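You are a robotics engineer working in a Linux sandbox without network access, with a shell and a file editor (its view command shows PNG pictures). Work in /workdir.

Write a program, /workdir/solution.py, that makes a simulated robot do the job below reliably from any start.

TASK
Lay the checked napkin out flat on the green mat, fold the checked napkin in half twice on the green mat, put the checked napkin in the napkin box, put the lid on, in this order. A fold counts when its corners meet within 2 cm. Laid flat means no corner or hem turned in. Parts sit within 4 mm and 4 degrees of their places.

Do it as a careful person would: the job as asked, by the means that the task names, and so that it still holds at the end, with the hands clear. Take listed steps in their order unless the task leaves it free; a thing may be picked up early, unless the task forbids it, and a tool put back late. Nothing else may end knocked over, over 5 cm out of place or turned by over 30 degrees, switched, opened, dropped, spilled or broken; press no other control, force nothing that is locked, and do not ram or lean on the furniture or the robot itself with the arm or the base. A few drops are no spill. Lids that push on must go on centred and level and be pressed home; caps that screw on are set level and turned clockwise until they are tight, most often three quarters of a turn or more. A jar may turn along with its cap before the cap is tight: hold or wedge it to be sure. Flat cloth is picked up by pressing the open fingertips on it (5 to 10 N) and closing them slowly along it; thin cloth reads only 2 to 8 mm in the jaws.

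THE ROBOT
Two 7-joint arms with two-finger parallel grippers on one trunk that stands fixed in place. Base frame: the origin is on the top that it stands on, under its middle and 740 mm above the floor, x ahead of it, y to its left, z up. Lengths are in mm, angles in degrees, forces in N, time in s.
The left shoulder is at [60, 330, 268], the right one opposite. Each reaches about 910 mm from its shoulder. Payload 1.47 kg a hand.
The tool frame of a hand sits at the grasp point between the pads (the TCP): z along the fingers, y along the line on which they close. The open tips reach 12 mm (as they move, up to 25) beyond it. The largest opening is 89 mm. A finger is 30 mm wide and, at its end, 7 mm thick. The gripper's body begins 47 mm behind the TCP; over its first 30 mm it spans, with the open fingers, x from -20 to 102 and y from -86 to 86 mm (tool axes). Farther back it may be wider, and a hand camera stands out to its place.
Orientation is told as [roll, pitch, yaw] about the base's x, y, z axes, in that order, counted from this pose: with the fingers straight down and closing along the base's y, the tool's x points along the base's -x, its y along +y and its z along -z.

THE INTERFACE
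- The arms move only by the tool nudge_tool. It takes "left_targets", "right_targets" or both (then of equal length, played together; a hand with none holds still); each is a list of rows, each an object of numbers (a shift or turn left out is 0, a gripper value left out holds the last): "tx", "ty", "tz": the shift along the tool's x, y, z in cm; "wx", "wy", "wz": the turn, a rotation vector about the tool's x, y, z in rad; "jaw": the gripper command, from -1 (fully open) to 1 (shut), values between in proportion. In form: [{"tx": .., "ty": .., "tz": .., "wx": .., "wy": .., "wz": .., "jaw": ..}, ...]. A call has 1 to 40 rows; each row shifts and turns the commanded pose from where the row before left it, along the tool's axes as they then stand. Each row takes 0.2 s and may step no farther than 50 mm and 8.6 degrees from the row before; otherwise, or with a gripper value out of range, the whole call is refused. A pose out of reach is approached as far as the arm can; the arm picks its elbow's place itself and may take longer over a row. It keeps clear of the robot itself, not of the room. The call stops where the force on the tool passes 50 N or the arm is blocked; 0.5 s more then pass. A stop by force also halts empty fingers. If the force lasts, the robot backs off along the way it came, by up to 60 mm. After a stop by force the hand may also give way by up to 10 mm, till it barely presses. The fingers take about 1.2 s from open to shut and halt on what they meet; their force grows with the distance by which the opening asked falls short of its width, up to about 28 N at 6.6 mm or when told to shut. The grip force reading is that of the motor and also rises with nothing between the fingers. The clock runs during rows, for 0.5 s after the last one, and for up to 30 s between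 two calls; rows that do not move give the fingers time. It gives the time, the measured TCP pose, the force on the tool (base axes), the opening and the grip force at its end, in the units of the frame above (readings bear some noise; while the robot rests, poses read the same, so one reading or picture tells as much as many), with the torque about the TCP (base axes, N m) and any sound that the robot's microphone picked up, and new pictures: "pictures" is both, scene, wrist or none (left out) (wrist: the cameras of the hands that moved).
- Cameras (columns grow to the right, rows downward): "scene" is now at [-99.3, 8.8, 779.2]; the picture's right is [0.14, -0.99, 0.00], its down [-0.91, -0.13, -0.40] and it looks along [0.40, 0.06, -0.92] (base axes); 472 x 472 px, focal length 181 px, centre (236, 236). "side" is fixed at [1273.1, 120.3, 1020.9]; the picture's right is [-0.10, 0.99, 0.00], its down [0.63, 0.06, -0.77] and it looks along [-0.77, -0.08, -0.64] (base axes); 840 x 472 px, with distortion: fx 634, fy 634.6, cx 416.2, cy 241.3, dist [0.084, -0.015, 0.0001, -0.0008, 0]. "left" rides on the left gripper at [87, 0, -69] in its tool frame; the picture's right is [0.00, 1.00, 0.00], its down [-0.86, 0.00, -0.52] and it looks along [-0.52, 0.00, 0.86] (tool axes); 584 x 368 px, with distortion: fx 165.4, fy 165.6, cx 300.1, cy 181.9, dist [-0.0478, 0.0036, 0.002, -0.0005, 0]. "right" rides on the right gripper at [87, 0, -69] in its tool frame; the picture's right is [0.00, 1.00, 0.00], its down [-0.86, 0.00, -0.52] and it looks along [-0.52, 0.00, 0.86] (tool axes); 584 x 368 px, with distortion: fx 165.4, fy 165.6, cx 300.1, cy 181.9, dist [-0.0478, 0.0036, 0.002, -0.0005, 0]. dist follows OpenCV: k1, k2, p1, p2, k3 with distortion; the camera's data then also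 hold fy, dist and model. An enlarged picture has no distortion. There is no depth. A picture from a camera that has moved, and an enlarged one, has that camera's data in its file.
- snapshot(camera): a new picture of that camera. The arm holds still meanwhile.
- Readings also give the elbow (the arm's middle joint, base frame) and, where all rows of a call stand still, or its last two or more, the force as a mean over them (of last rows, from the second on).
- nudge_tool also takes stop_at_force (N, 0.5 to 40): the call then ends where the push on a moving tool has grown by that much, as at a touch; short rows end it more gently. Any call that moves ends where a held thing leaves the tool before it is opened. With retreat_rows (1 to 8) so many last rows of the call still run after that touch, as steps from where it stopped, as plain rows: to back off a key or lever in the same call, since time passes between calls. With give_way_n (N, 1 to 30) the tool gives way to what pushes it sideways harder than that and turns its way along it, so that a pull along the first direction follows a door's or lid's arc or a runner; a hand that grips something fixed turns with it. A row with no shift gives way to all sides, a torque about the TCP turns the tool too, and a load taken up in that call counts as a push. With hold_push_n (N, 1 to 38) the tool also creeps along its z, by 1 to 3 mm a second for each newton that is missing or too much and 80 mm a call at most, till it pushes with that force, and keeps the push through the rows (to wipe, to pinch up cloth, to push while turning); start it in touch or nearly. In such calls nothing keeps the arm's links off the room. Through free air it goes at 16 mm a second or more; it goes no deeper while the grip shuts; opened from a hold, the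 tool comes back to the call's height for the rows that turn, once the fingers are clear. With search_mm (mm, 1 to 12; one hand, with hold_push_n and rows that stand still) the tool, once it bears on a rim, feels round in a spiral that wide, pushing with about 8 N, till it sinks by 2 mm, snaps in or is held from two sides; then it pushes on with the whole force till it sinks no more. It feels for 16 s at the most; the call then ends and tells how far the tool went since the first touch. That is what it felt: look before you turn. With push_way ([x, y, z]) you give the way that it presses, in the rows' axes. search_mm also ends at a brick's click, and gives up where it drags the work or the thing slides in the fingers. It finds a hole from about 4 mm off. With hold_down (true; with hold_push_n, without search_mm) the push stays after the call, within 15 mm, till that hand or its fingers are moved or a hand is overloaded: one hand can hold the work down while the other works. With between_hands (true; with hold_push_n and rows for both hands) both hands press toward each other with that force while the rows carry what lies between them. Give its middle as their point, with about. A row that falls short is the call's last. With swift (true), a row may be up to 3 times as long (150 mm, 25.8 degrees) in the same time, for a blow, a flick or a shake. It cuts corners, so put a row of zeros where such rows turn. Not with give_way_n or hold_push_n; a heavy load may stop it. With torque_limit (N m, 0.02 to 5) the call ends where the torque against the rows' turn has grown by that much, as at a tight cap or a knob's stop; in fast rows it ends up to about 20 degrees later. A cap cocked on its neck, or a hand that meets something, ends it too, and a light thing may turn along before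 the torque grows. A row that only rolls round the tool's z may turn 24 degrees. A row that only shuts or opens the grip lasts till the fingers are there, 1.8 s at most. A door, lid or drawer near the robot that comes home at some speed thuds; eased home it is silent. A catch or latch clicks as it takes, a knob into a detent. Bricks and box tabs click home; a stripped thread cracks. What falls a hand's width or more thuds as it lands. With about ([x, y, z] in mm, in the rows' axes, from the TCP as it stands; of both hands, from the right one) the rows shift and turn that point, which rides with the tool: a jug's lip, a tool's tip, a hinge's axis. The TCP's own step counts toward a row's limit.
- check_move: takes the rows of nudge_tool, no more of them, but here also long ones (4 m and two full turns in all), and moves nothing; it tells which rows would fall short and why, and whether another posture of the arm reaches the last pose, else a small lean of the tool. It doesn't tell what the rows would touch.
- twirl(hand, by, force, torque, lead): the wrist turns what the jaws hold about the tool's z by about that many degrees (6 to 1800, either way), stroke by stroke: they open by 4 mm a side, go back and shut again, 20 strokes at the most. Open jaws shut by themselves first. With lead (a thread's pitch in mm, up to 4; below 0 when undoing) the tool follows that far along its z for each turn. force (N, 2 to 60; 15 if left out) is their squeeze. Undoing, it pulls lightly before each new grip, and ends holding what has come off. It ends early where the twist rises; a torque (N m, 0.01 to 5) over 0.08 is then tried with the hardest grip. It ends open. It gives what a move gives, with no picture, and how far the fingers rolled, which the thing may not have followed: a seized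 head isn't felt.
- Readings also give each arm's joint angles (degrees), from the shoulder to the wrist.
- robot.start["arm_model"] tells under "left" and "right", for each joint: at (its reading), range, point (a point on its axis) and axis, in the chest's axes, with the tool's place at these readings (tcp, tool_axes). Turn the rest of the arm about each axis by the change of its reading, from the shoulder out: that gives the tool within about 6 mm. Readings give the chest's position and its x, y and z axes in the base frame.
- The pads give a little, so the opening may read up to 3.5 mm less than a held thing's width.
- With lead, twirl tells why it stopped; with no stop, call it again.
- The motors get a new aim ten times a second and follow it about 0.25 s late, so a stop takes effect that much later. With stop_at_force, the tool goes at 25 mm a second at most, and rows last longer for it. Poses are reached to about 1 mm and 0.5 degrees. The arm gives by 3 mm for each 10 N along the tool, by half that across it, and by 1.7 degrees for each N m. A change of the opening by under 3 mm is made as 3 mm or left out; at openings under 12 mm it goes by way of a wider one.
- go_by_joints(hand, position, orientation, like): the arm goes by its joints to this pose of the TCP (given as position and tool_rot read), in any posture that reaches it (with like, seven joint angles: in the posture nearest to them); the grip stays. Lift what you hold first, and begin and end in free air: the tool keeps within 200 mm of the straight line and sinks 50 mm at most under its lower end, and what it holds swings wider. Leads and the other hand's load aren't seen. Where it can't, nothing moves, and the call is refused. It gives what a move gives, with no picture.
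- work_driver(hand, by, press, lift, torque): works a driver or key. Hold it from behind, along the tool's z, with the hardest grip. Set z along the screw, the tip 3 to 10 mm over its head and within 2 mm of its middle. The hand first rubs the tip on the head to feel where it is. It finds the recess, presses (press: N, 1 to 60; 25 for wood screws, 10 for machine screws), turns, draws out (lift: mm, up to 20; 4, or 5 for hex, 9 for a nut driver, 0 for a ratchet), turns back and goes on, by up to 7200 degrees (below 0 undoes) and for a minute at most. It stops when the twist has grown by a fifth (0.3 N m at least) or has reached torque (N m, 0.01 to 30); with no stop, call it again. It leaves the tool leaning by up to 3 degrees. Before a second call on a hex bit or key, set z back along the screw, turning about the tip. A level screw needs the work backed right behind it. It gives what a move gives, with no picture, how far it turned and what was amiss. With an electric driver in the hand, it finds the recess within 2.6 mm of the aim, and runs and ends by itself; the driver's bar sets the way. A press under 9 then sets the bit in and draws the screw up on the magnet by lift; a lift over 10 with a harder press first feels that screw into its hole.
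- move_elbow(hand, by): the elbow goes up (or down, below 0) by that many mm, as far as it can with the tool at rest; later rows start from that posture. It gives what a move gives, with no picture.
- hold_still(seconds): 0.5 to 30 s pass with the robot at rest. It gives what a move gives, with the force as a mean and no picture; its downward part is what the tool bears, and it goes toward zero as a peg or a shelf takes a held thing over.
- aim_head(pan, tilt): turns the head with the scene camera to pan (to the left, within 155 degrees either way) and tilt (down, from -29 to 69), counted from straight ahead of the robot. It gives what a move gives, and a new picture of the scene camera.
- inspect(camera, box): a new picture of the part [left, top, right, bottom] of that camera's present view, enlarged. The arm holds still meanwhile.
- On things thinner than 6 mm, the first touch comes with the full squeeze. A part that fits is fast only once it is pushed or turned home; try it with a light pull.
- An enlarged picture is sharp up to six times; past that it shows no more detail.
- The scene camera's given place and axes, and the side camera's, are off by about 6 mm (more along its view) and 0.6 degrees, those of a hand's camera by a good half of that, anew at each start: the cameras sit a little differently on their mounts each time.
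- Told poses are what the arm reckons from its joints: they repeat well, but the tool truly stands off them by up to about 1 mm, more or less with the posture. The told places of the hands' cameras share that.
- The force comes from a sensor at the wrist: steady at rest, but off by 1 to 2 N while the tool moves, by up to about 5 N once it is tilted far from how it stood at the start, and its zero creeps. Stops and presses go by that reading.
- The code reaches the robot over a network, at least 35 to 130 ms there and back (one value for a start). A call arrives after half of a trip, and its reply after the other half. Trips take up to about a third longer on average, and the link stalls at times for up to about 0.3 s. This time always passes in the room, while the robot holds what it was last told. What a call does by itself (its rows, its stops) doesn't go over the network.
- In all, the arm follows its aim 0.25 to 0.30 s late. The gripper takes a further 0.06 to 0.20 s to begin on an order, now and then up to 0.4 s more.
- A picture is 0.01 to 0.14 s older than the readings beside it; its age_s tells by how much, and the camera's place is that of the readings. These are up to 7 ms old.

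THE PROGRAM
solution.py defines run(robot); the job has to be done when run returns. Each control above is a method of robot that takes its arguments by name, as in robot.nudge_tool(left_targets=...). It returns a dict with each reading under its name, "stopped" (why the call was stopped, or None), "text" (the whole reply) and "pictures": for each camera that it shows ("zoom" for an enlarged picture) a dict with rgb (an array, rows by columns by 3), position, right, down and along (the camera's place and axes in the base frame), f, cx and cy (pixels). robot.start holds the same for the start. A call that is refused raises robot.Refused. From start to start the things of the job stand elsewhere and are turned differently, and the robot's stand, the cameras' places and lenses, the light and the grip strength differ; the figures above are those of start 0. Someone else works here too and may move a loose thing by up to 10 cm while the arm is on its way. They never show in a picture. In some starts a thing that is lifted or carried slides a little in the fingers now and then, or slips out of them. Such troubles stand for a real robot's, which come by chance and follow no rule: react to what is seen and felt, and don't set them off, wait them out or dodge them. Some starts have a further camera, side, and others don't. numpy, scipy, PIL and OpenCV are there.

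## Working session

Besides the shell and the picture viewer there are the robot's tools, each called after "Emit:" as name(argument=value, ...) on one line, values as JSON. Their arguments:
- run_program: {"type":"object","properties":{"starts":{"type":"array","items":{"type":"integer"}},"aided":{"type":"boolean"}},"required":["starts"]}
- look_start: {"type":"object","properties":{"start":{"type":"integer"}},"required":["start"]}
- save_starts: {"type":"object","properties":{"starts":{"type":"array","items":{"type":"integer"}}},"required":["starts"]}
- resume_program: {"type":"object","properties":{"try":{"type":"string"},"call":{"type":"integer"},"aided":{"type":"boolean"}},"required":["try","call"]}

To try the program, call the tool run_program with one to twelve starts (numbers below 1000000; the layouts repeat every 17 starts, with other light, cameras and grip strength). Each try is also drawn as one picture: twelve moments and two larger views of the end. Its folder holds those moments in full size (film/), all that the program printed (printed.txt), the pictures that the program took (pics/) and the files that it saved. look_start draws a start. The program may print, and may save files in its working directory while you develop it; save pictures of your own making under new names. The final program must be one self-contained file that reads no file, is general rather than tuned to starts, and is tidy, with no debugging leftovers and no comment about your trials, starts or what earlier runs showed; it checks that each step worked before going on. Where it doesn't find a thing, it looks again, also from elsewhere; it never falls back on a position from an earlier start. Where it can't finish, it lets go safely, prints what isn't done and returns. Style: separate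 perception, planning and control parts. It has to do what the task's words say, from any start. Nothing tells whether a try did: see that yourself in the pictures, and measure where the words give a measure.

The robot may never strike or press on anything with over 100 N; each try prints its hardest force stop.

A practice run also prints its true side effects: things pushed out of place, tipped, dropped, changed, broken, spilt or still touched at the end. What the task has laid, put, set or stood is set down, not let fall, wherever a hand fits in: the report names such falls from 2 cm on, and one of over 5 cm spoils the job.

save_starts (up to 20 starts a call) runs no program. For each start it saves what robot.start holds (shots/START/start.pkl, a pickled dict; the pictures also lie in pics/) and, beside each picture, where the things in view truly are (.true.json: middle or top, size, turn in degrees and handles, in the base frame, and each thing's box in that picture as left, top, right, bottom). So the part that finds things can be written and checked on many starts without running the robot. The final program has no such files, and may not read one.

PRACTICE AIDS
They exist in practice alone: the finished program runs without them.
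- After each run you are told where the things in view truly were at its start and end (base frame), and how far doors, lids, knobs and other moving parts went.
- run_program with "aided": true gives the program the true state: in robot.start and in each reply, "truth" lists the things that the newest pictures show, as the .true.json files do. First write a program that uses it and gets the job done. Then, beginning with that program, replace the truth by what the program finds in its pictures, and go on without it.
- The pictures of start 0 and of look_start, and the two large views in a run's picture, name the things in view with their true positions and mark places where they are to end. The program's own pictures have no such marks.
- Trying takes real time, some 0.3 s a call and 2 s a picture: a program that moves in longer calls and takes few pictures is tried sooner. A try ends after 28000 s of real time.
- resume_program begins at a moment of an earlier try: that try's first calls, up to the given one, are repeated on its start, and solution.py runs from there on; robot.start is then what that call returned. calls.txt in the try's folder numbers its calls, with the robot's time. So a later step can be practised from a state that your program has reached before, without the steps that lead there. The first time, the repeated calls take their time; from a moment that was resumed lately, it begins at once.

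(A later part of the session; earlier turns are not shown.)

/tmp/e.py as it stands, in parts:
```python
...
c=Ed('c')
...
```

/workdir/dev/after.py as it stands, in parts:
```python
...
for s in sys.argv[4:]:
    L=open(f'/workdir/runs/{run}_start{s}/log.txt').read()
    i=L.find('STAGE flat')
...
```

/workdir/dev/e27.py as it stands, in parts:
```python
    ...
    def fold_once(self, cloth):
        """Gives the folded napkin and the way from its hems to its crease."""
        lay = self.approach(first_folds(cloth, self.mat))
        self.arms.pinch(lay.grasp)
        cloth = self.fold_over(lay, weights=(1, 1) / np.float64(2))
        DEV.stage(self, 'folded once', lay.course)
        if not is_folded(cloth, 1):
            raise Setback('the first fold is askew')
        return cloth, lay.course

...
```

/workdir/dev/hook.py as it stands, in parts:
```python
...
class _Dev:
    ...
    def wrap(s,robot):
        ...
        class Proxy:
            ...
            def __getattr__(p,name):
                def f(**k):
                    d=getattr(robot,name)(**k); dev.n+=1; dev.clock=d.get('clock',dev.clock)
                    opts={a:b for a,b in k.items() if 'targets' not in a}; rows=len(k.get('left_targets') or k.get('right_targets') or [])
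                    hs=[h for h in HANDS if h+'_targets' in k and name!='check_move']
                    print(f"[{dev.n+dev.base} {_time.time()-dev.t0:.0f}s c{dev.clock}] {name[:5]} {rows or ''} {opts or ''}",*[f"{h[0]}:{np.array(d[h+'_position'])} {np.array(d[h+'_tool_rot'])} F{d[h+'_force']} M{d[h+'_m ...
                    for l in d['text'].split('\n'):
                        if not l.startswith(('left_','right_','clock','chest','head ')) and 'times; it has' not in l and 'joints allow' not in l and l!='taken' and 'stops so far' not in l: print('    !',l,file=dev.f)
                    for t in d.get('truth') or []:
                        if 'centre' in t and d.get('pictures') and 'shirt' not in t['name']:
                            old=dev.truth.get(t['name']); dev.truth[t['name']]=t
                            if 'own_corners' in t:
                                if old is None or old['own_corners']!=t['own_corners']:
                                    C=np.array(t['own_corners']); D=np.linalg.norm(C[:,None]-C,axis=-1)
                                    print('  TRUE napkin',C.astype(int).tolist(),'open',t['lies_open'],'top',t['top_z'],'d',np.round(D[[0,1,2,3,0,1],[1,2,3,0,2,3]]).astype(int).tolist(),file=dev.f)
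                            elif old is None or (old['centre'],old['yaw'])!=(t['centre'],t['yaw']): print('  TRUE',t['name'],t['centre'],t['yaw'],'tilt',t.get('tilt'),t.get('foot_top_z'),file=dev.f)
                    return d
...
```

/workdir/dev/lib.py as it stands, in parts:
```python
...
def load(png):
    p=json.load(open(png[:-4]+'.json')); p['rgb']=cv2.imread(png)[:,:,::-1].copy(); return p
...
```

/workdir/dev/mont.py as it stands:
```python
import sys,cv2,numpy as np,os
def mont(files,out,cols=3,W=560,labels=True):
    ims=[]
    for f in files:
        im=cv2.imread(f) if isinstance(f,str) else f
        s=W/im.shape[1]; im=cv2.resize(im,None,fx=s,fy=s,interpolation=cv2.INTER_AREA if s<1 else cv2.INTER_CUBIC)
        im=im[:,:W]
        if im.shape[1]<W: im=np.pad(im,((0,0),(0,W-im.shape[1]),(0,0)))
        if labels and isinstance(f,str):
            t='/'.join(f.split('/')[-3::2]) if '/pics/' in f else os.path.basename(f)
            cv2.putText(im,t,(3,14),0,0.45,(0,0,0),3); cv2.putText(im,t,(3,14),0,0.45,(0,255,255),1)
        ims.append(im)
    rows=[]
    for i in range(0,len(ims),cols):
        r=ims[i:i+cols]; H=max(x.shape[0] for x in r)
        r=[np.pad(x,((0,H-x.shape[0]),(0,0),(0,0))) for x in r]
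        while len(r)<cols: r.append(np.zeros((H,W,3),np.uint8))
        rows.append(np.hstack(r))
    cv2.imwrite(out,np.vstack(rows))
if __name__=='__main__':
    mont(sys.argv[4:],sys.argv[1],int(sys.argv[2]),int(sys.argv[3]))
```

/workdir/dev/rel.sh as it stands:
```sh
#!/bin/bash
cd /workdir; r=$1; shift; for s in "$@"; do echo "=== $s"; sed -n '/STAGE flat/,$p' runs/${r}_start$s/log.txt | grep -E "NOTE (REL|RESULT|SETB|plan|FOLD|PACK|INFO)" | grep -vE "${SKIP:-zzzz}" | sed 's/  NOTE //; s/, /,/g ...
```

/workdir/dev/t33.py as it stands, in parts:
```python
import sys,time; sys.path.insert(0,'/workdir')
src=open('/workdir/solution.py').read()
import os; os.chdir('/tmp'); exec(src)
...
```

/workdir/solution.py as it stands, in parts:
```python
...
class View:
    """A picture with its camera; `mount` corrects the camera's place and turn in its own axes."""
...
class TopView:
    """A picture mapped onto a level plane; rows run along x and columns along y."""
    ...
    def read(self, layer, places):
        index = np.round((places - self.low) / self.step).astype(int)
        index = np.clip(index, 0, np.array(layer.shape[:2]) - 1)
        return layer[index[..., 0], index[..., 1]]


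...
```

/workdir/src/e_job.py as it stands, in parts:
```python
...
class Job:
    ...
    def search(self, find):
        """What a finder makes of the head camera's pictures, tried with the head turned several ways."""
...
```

View /workdir/v/m.png

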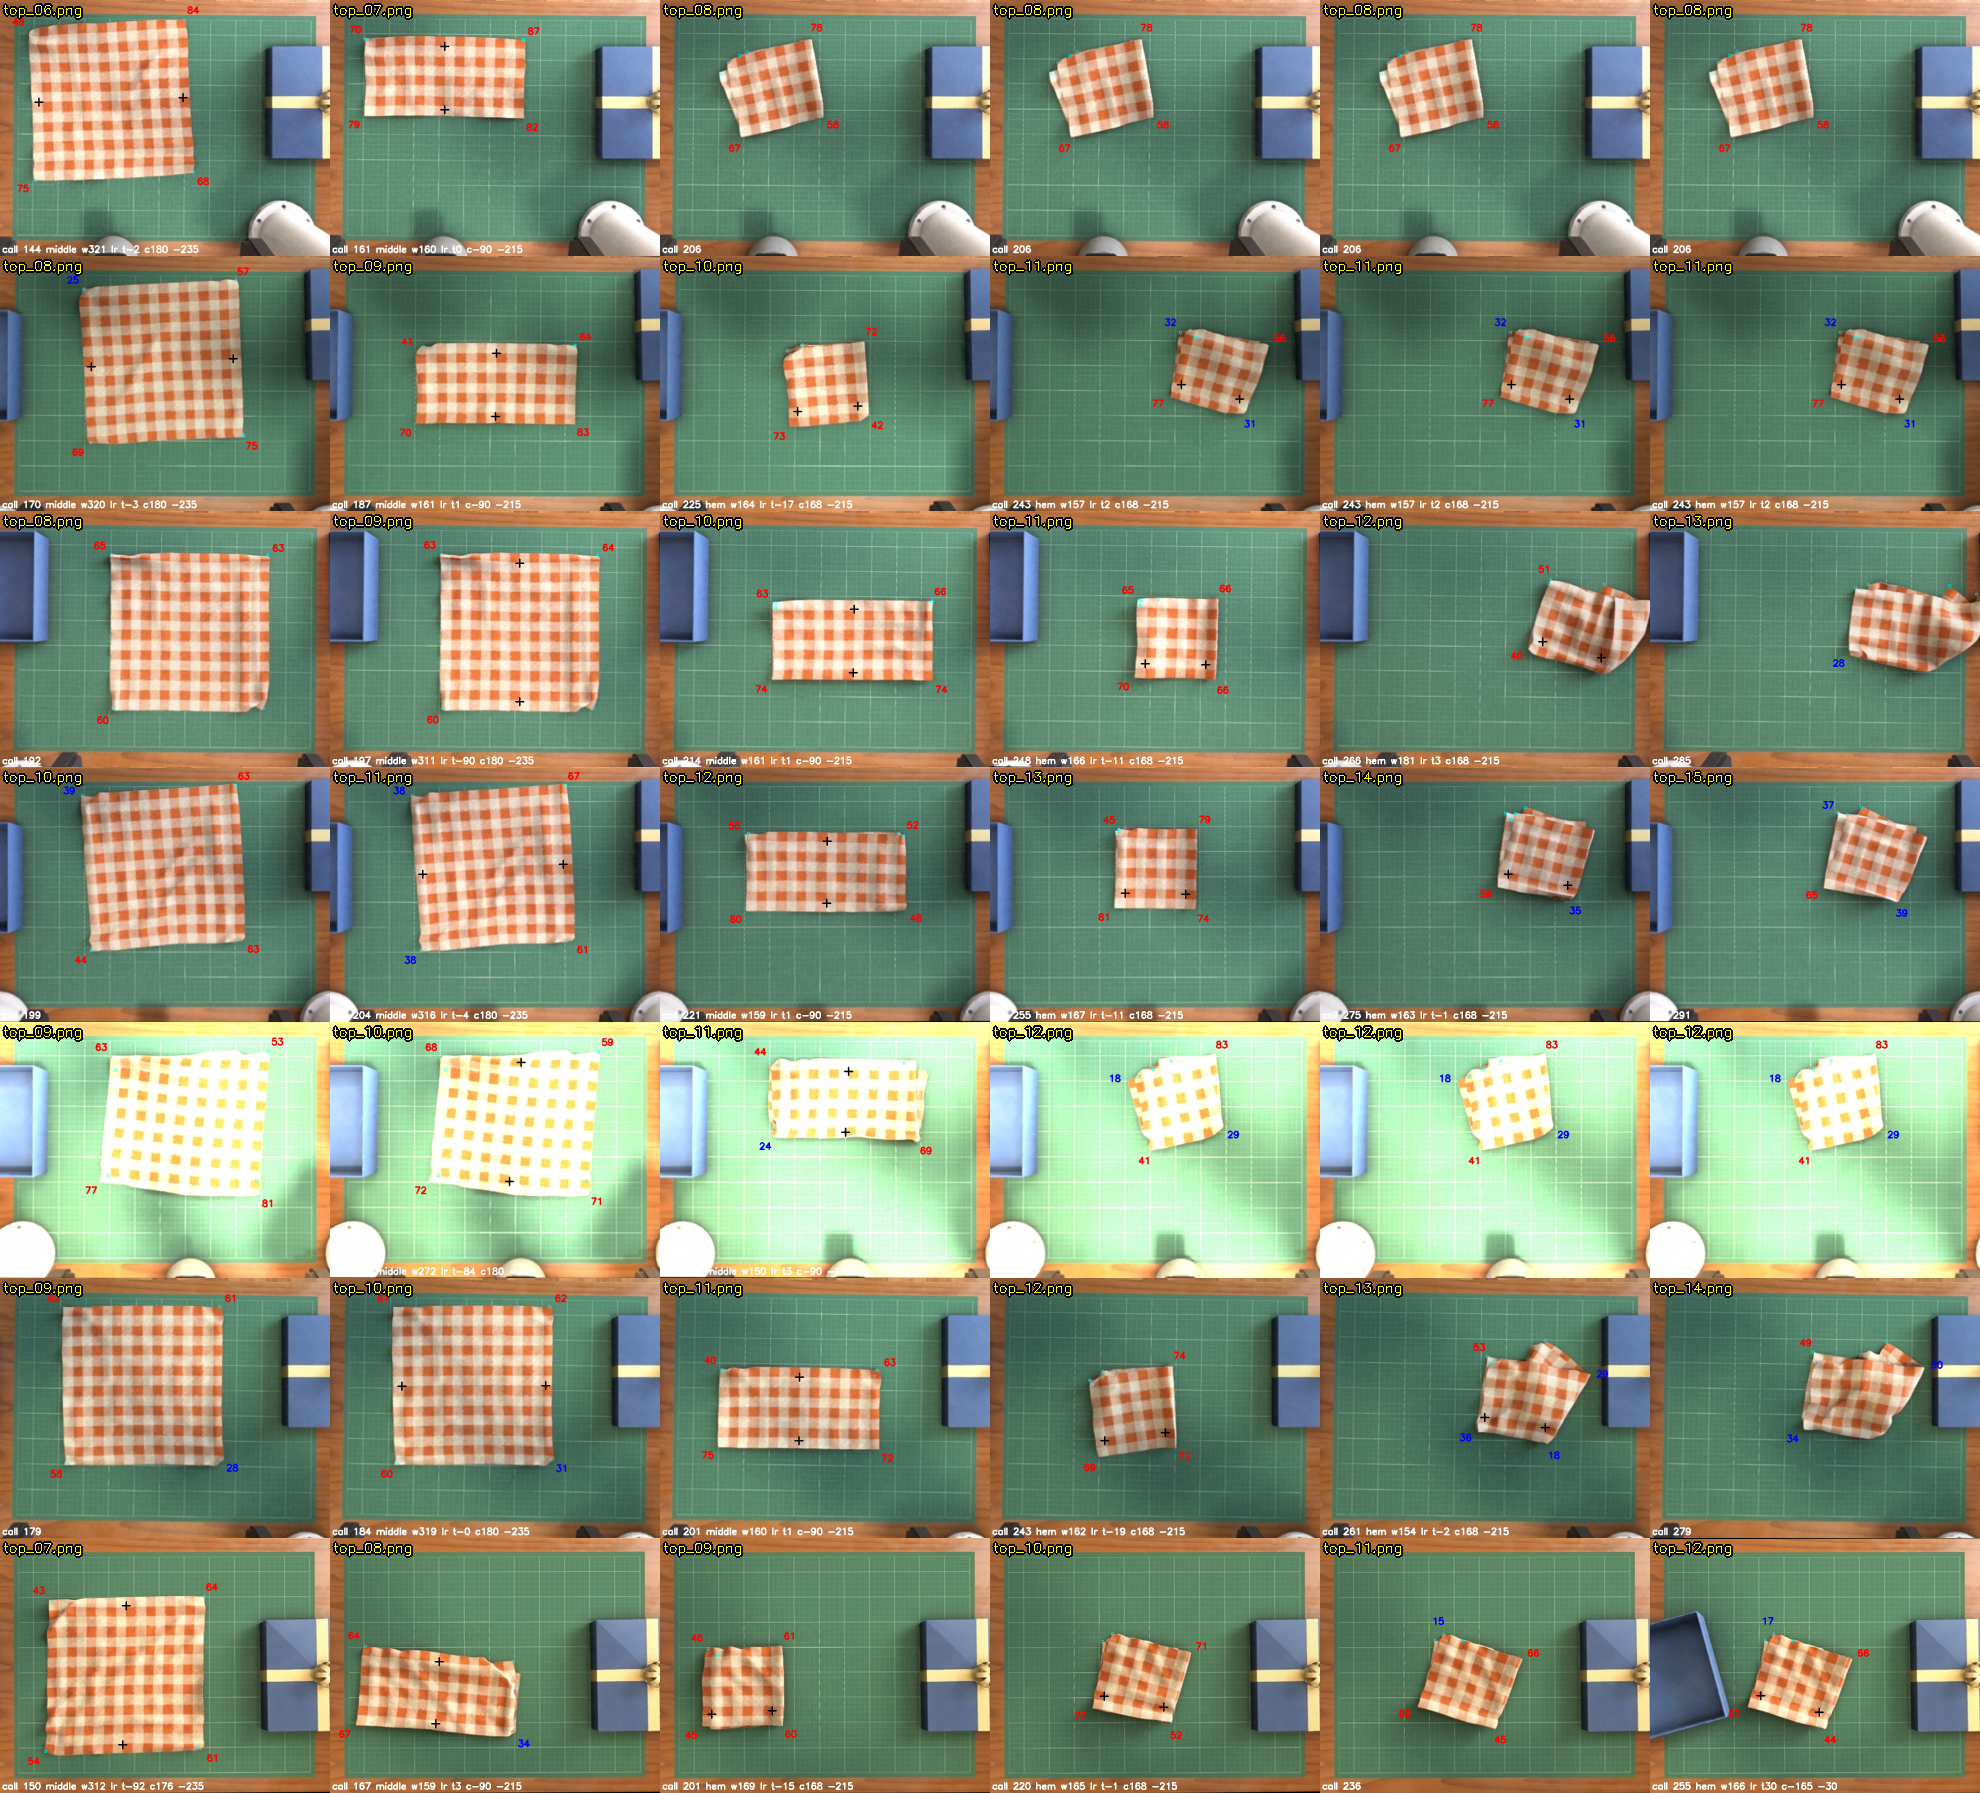

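```bash
cd /workdir && for s in 0 1 2 3 4 5 6 7 9 10 11 12; do echo "== $s"; sed -n '1,/STAGE flat/p' runs/068_start$s/log.txt | grep -E "NOTE (plan|SETB)|TRUE napkin \[" | sed 's/  NOTE plan //; s/  TRUE napkin //' | python3 -c "
import sys,re,ast
out=[]
for l in sys.stdin:
    if l.startswith('[['):
        C=ast.literal_eval(l[:l.index(']]')+2]); o=re.search(r'open (\S+)',l).group(1); t='%s z%s'%(o,','.join(str(c[2]) for c in C))
        if out and out[-1][0].isdigit(): out[-1]=t
        else: out.append(t)
    else: out.append(l.split()[0] if 'SETB' not in l else 'SETBACK')
print(' | '.join(out))"; done; SKIP="is_folded|FOLD|PACK|landed|before|hang" dev/rel.sh 068 7 9 10 12 | sed 's/INFO //; s/np.float64//g' | cut -c1-100 | tr '\n' ';' | fold -w 4000; ls runs/068_start5/pics | tail -5; grep -l "hold_push_n" dev/x*.py | tr '\n' ' '
```

```text
== 0
0.21 z1,2,24,1 | heap | 0.25 z1,1,31,1 | tip | 0.47 z1,1,1,1 | loose | 0.61 z1,1,3,1 | loose | 0.75 z5,4,1,1 | hem | 0.96 z2,1,1,1
== 1
0.24 z1,1,42,1 | tip | 0.43 z14,7,1,4 | loose | 0.48 z4,2,1,9 | loose | 0.77 z1,1,8,1 | hem | 0.95 z4,11,1,1 | hem | 0.96 z1,12,1,1 | hem | 0.97 z2,1,1,1 | hem | 0.98 z1,6,1,1
== 2
0.23 z9,1,6,23 | SETBACK | 0.24 z9,1,7,1 | tip | 0.42 z1,1,24,1 | loose | 0.53 z9,1,1,1 | loose | 0.78 z1,1,1,13 | hem | 0.93 z1,1,1,1 | hem | 0.95 z1,1,1,1 | hem | 0.98 z1,1,1,1 | hem | 0.98 z1,1,1,2
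== 3
0.22 z1,1,36,6 | heap | 0.25 z4,3,23,3 | tip | 0.39 z1,1,2,1 | loose | 0.62 z4,2,5,2 | loose | 0.8 z1,1,1,1 | hem | 0.97 z3,1,1,1 | hem | 0.96 z1,1,1,1 | hem | 0.92 z1,1,1,10 | hem | 0.96 z1,1,1,8 | hem | 0.96 z1,1,1,10
== 4
0.21 z5,1,1,1 | heap | 0.24 z22,2,13,1 | tip | 0.37 z1,1,1,8 | tip | 0.56 z4,1,1,10 | loose | 0.61 z5,1,2,10 | loose | 0.78 z1,1,1,9 | hem | 0.93 z1,1,1,12 | hem | 0.85 z1,2,1,1 | hem | 0.85 z1,3,1,1
== 5
0.21 z2,1,13,1 | heap | 0.27 z1,1,3,1 | tip | 0.26 z1,2,16,2 | tip | 0.44 z1,1,10,1 | loose | 0.58 z8,12,1,1 | loose | 0.8 z1,4,10,1 | hem | 0.94 z1,1,12,1 | hem | 0.94 z2,14,9,1 | hem | 0.98 z6,14,8,1
== 6
0.23 z1,1,49,1 | heap | 0.29 z3,1,4,1 | tip | 0.45 z1,1,11,2 | loose | 0.39 z1,9,1,2 | loose | 0.69 z5,11,3,2 | hem | 0.94 z1,12,2,2 | hem | 0.95 z1,13,1,13
== 7
0.22 z4,1,28,5 | tip | 0.45 z1,1,1,1 | loose | 0.47 z4,1,1,1 | loose | 0.43 z1,1,3,4 | loose | 0.5 z1,1,1,2 | tip | 0.56 z1,13,1,1 | loose | 0.63 z5,16,1,1 | hem | 0.94 z1,23,6,1 | hem | 0.96 z1,22,1,1
== 9
0.21 z1,0,16,1 | heap | 0.22 z2,13,1,1 | tip | 0.43 z4,1,1,1 | loose | 0.62 z1,1,1,1 | loose | 0.81 z7,1,1,1 | hem | 0.96 z12,1,1,1
== 10
0.26 z2,1,47,6 | heap | 0.28 z1,1,6,1 | tip | 0.51 z1,1,1,7 | loose | 0.53 z1,1,2,5 | loose | 0.83 z1,1,1,1 | hem | 0.96 z1,1,1,1
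== 11
0.22 z1,1,10,15 | heap | 0.28 z1,1,12,2 | tip | 0.5 z2,1,1,1 | loose | 0.51 z1,1,4,1 | loose | 0.44 z7,1,1,10 | loose | 0.33 z13,1,5,7 | tip | 0.5 z1,1,1,2 | loose | 0.43 z1,6,8,2 | loose | 0.75 z1,1,11,23
== 12
0.21 z7,1,20,1 | heap | 0.28 z1,26,20,1 | tip | 0.54 z1,4,22,1 | loose | 0.45 z1,1,10,1 | tip | 0.38 z7,1,16,9 | loose | 0.44 z1,4,16,9 | loose | 0.76 z8,1,13,8 | hem | 0.82 z7,1,11,1 | hem | SETBACK | 0.88 z9,6,11,1
=== 7;plan middle w310 lr t-1 c180 -235;pinched [[-110,-130,21],[-143,148,1],[139,-160,2],[141,158,1]];end [[118,-121,1],[154,153,5],[156,-159,1],[158,157,5]];RESULT [6,54,276,281,312,316] top 12.0;plan middle w160 lr t-1 c-90 -215;regrip left 3.2;regrip right 8.5;regrip right 2.9;regrip left 2.9;pinched [[-131,-54,1],[-89,-25,1],[133,-61,9],[130,-62,8]];end [[126,-56,4],[157,-35,1],[158,-68,8],[159,-68,7]];RESULT [1,34,34,34,35,38] top 26.0;plan hem w165 lr t-18 c168 -215;scoop [('left',2.9,6.1),('right',3.6,6.6)];pinched [[123,29,4],[107,62,1],[138,54,5],[140,59,6]];end [[156,41,14],[150,66,1],[171,54,5],[172,66,10]];RESULT [12,22,23,24,29,29] top 26.0;plan hem w166 lr t7 c168 -215;scoop [('left',3.6,5.3),('right',2.3,2.8)];pinched [[113,59,14],[104,84,1],[124,74,6],[125,85,9]];end [[130,53,1],[143,82,1],[155,82,3],[156,88,1]];RESULT [6,12,14,32,38,43] top 37.0;plan hem w163 lr t22 c-166 -30;scoop [('left',4.0,4.4),('right',6.8,8.3)];scoop [('right',6.5,11.1)];scoop [('right',2.0,8.0)];pinched [[95,50,1],[110,79,1],[121,81,3],[122,87,1]];end [[-3,51,22],[-27,73,7],[-14,73,10],[-15,82,12]];RESULT [9,13,15,28,34,36] top 31.0;=== 9;plan middle w309 lr t-88 c180 -235;pinched [[-145,-159,1],[-139,152,1],[138,-164,1],[141,144,11]];end [[157,-161,2],[155,151,13],[154,-164,3],[156,142,16]];RESULT [4,10,303,306,312,315] top 16.0;plan middle w163 lr t0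 c-90 -215;regrip left 2.4;regrip right 2.7;regrip left 2.7;pinched [[-118,-82,3],[-118,-79,3],[109,-81,16],[122,-80,12]];end [[165,-66,1],[151,-73,2],[141,-77,26],[151,-71,21]];RESULT [13,16,19,25,26,36] top 26.0;plan hem w169 lr t-13 c168 -215;scoop [('left',3.2,6.1),('right',3.2,6.2)];pinched [[127,58,23],[124,75,1],[130,49,27],[130,60,2]];end [[172,59,8],[193,-36,1],[170,54,16],[194,-56,2]];RESULT [10,19,94,98,113,117] top 35.0;plan hem w165 lr t1 c168 -215;scoop [('left',1.9,4.2),('right',7.3,8.1)];scoop [('right',7.3,5.3)];scoop [('right',2.7,2.6)];pinched [[123,74,16],[125,81,8],[159,-43,1],[157,-23,1]];end [[158,64,17],[161,73,9],[197,-90,2],[210,-60,1]];RESULT [12,32,135,142,159,166] top 36.0;=== 10;plan middle w308 lr t-88 c180 -235;pinched [[-140,-155,1],[-142,154,1],[142,-162,1],[137,149,5]];end [[129,-129,11],[95,149,1],[153,-164,1],[150,149,1]];RESULT [44,55,279,280,313,318] top 15.0;plan middle w161 lr t2 c-90 -215;regrip left 2.4;regrip right 2.4;regrip left 2.8;pinched [[-123,-77,1],[-90,-50,11],[119,-75,3],[127,-24,1]];end [[152,-74,6],[134,-62,2],[157,-70,1],[162,-23,1]];RESULT [8,22,24,47,48,52] top 17.0;plan hem w167 lr t-12 c168 -215;scoop [('left',3.2,6.1),('right',2.4,4.5)];pinched [[77,71,1],[116,40,2],[129,59,8],[124,65,2]];end [[110,75,1],[152,44,4],[177,44,9],[155,67,3]];RESULT [23,26,32,45,52,74] top 20.0;plan hem w165 lr t1 c168 -215;scoop [('left',3.2,4.4),('right',7.2,7.4)];scoop [('right',7.2,6.8)];scoop [('right',6.8,7.2)];scoop [('right',2.4,4.8)];pinched [[71,83,1],[114,55,3],[141,56,8],[117,77,3]];end [[108,87,1],[151,56,1],[180,50,9],[156,68,13]];RESULT [18,31,31,53,53,81] top 26.0;=== 12;plan middle w313 lr t-8 c180 -235;pinched [[-137,-171,9],[-119,124,1],[143,-137,6],[94,167,11]];end [[150,-180,1],[190,123,8],[157,-136,11],[113,166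,7]];RESULT [46,88,261,305,306,348] top 16.0;SETBACK approach the left hand fell short of its aim;plan middle w177 rl t10 c-90 -215;regrip right 2.3;regrip left 1.6;regrip left 1.6;regrip left 0.5;315_zoom.png
318_right.json
318_right.png
319_zoom.json
319_zoom.png
dev/x23.py dev/x29.py dev/x30.py dev/x32.py dev/x34.py dev/x40.py dev/x42.py dev/xlib.py 
```

```bash
cd /workdir && cat > dev/kinks.py <<'EOF'
import sys,re,glob,json,ast,numpy as np,cv2,importlib.util,os
os.chdir('/tmp'); sp=importlib.util.spec_from_file_location('s','/workdir/solution.py'); S=importlib.util.module_from_spec(sp); sys.modules['s']=S; sp.loader.exec_module(S)
from PIL import Image
run=sys.argv[1]; rows=[]
for s in sys.argv[2:]:
    d=f'/workdir/runs/{run}_start{s}'; L=open(d+'/log.txt').read(); L=L[:L.index('STAGE flat')]
    n=sum(1 for m in re.finditer(r'^\[\d+ .*\] inspe',L,re.M))
    Z=sorted(glob.glob(d+'/pics/*zoom*.png'))[n-1]
    l=[l for l in L.split('\n') if 'TRUE napkin [' in l][-1]; C=np.array(ast.literal_eval(l[l.index('[['):l.index(']]')+2]),float)
    p=json.load(open(Z[:-4]+'.json')); p['rgb']=np.array(Image.open(Z).convert('RGB')); v=S.View(p); row=[]
    for c in C:
        t=S.TopView(v,c[:2]-50,c[:2]+50,1.,step=0.42); im=np.ascontiguousarray(t.rgb[:236,:236,::-1].astype(np.uint8)); cv2.circle(im,(119,119),4,(255,255,0),1); cv2.putText(im,f'{s}: z{c[2]:.0f}',(3,16),0,0.55,(0,0,0),2); row.append(im)
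    rows.append(np.hstack(row))
rows=[np.hstack(rows[i:i+2]) for i in range(0,len(rows)-1,2)]
cv2.imwrite('/workdir/v/m.png',np.vstack(rows))
EOF
python3 dev/kinks.py 068 0 1 2 3 5 6 7 9 10 12
```

```text
(no output)
```

View /workdir/v/m.png

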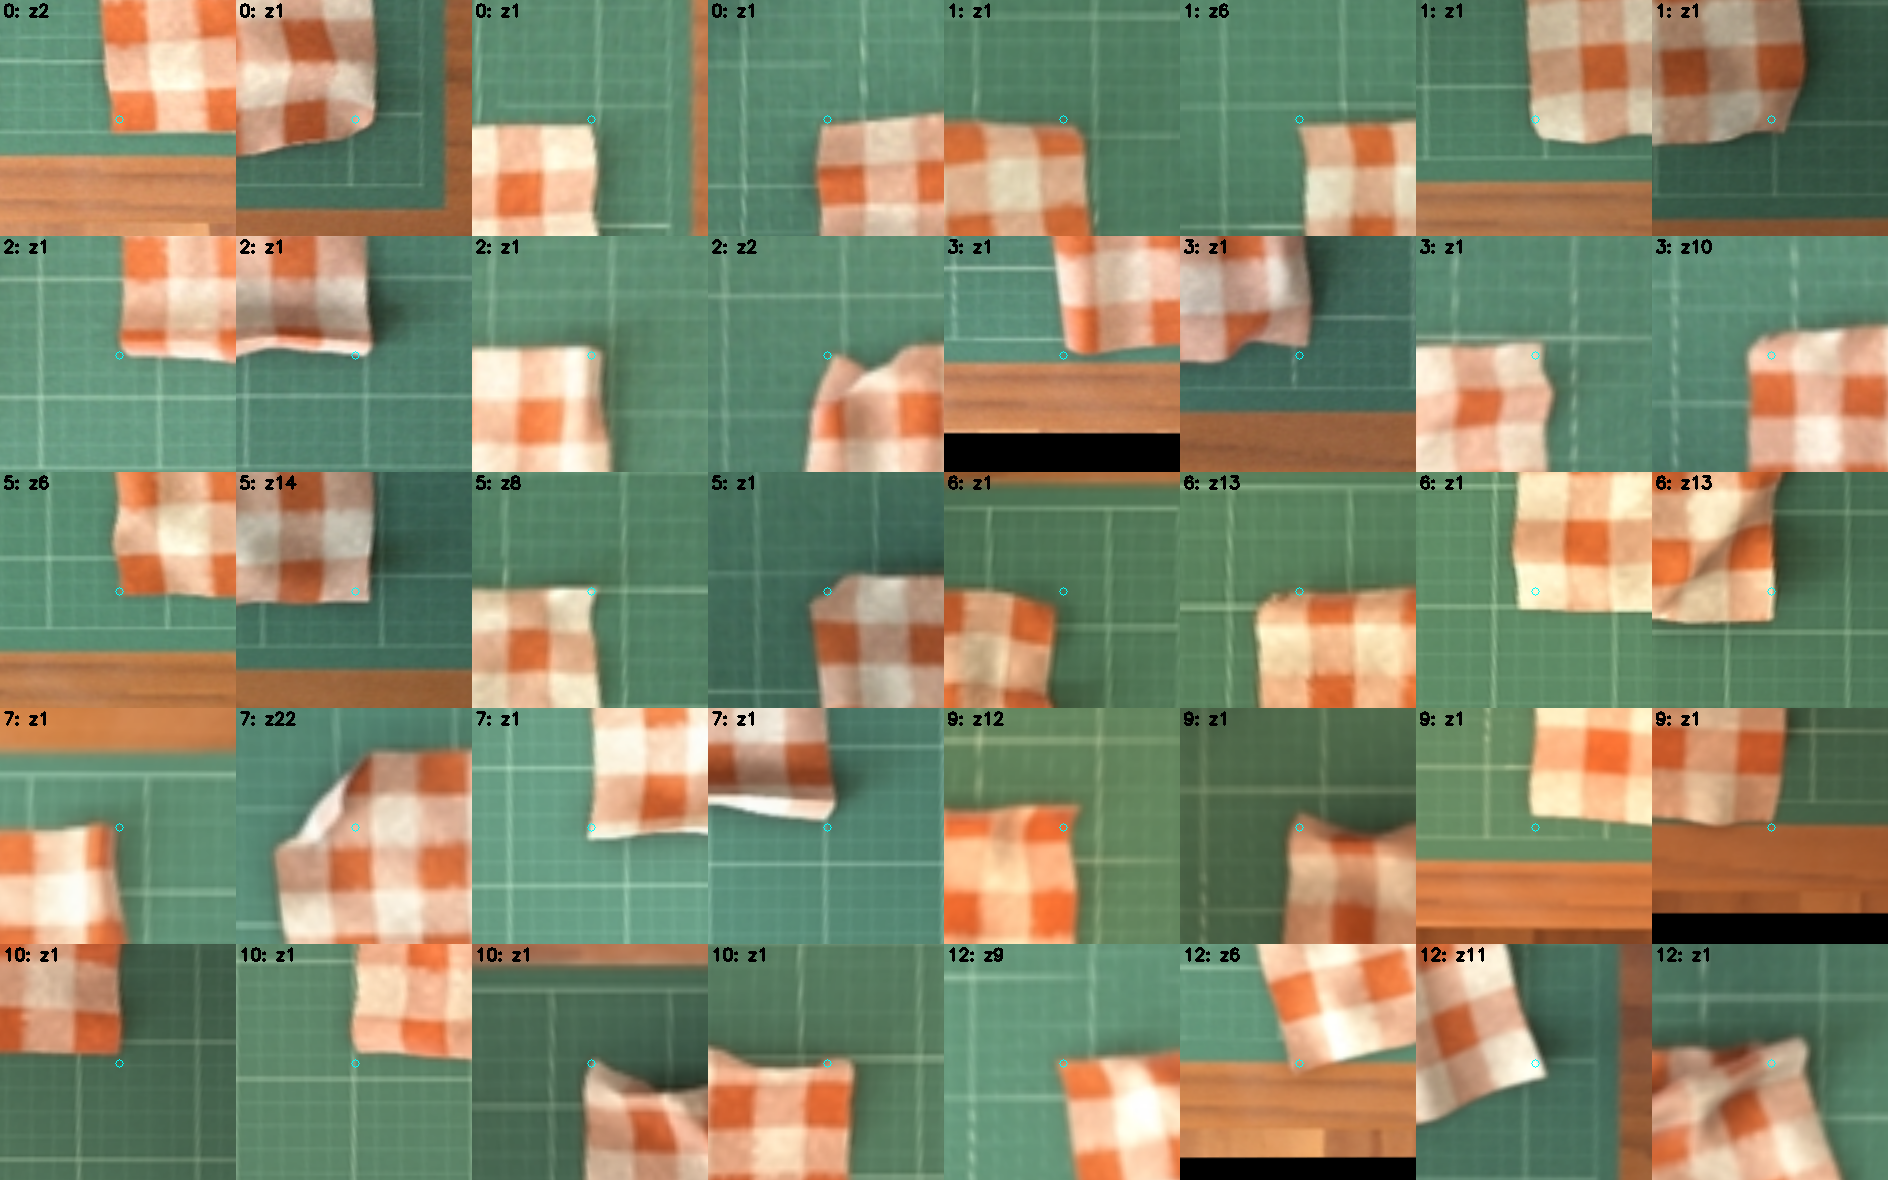

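```bash
cd /workdir && F=""; for s in 0 1 2 3 5 7 9; do P=$(ls runs/068_start$s/peek_*.png); k=$(echo "$P" | grep -n ridge | cut -d: -f1); F="$F $(echo "$P" | sed -n "$k,$((k+4))p")"; done; python3 dev/mont.py v/m.png 5 380 $F; sed -n '/folded once/,/REL pinched/p' runs/068_start0/log.txt | cut -c1-150 | tail -32 | grep -v "nudge [23] "
```

```text
[174 2230s c319.1] nudge 1  l:[296.5  -1.9  40.3] [ 0.1 -8.   0.2] F[0.0, 0.1, 1.2] M[0.05, 0.01, 0.0] o2.3 g28 j[26, -25, -103]
  NOTE INFO regrip left 2.3
[176 2255s c321.5] nudge 1  r:[428.2  -1.6 111. ] [  0.1  -8.  179.9] F[0.0, -0.4, 0.1] M[0.06, 0.0, -0.01] o39.6 g0 j[-9, 9, 34]
[177 2274s c323.0] nudge 4  l:[297.2  -0.8  65. ] [ 0.  -8.1 -0.2] F[-0.3, 0.0, 0.2] M[0.02, -0.05, -0.02] o2.3 g28 j[28, -18, -109] r:[429.   -1.2  4
[178 2290s c324.5] nudge 4  l:[267.   -0.8  64.8] [ 0.  -8.1 -0.3] F[-0.1, -0.1, 0.2] M[0.04, -0.02, -0.01] o2.3 g28 j[30, -16, -107] r:[398.8  -1.8  
[179 2293s c324.5] inspe  {'camera': 'right', 'box': [200, 130, 400, 270]}
  TRUE napkin [[372, -127, 4], [375, 132, 3], [381, 141, 4], [376, -130, 3]] open 0.4 top 67.0 d [259, 11, 271, 5, 268, 262]
[181 2314s c326.8] nudge 1  r:[399.2  -1.1  44.1] [  0.1  -8.  179.9] F[0.2, 0.2, 0.1] M[-0.01, 0.03, 0.0] o39.6 g0 j[-7, 11, 34]
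[182 2333s c328.6] nudge 1  r:[399.3  -1.1  44.2] [  0.1  -8.  179.9] F[0.2, 0.1, 0.1] M[-0.01, 0.03, 0.0] o2.0 g28 j[-7, 11, 34]
  NOTE INFO regrip right 2.0
[185 2368s c332.4] nudge 1  r:[399.4   5.3  41.2] [ -0.4  -8.  180. ] F[0.3, -0.4, 0.0] M[0.06, 0.04, -0.02] o39.9 g0 j[-7, 12, 34]
[186 2386s c334.1] nudge 1  r:[398.9   5.5  41.1] [  0.1  -8.  179.9] F[0.3, -0.2, -0.1] M[0.03, 0.06, -0.02] o2.0 g28 j[-7, 12, 34]
  NOTE INFO regrip right 2.0
[190 2444s c339.7] nudge 1  r:[400.   -8.2  40.4] [  0.1  -8.  179.9] F[0.4, 0.4, -0.1] M[-0.05, 0.08, 0.0] o2.3 g27 j[-7, 12, 33]
  NOTE INFO regrip right 2.3
[194 2507s c345.4] nudge 1  l:[267.2  -1.2  40.4] [ 0.1 -8.1 -0.2] F[0.0, 0.2, 0.8] M[0.04, -0.02, 0.0] o2.3 g28 j[28, -24, -100]
  NOTE INFO regrip left 2.3
[196 2522s c346.4] inspe  {'camera': 'left', 'box': [110, 50, 490, 310]}
  TRUE napkin [[371, -117, 4], [369, 128, 4], [374, 139, 4], [373, -122, 3]] open 0.37 top 58.0 d [245, 12, 261, 5, 256, 250]
[197 2525s c346.4] inspe  {'camera': 'right', 'box': [110, 50, 490, 310]}
  NOTE REL pinched [[-116, -38, 4], [-121, -40, 3], [140, -41, 4], [129, -36, 4]]
```

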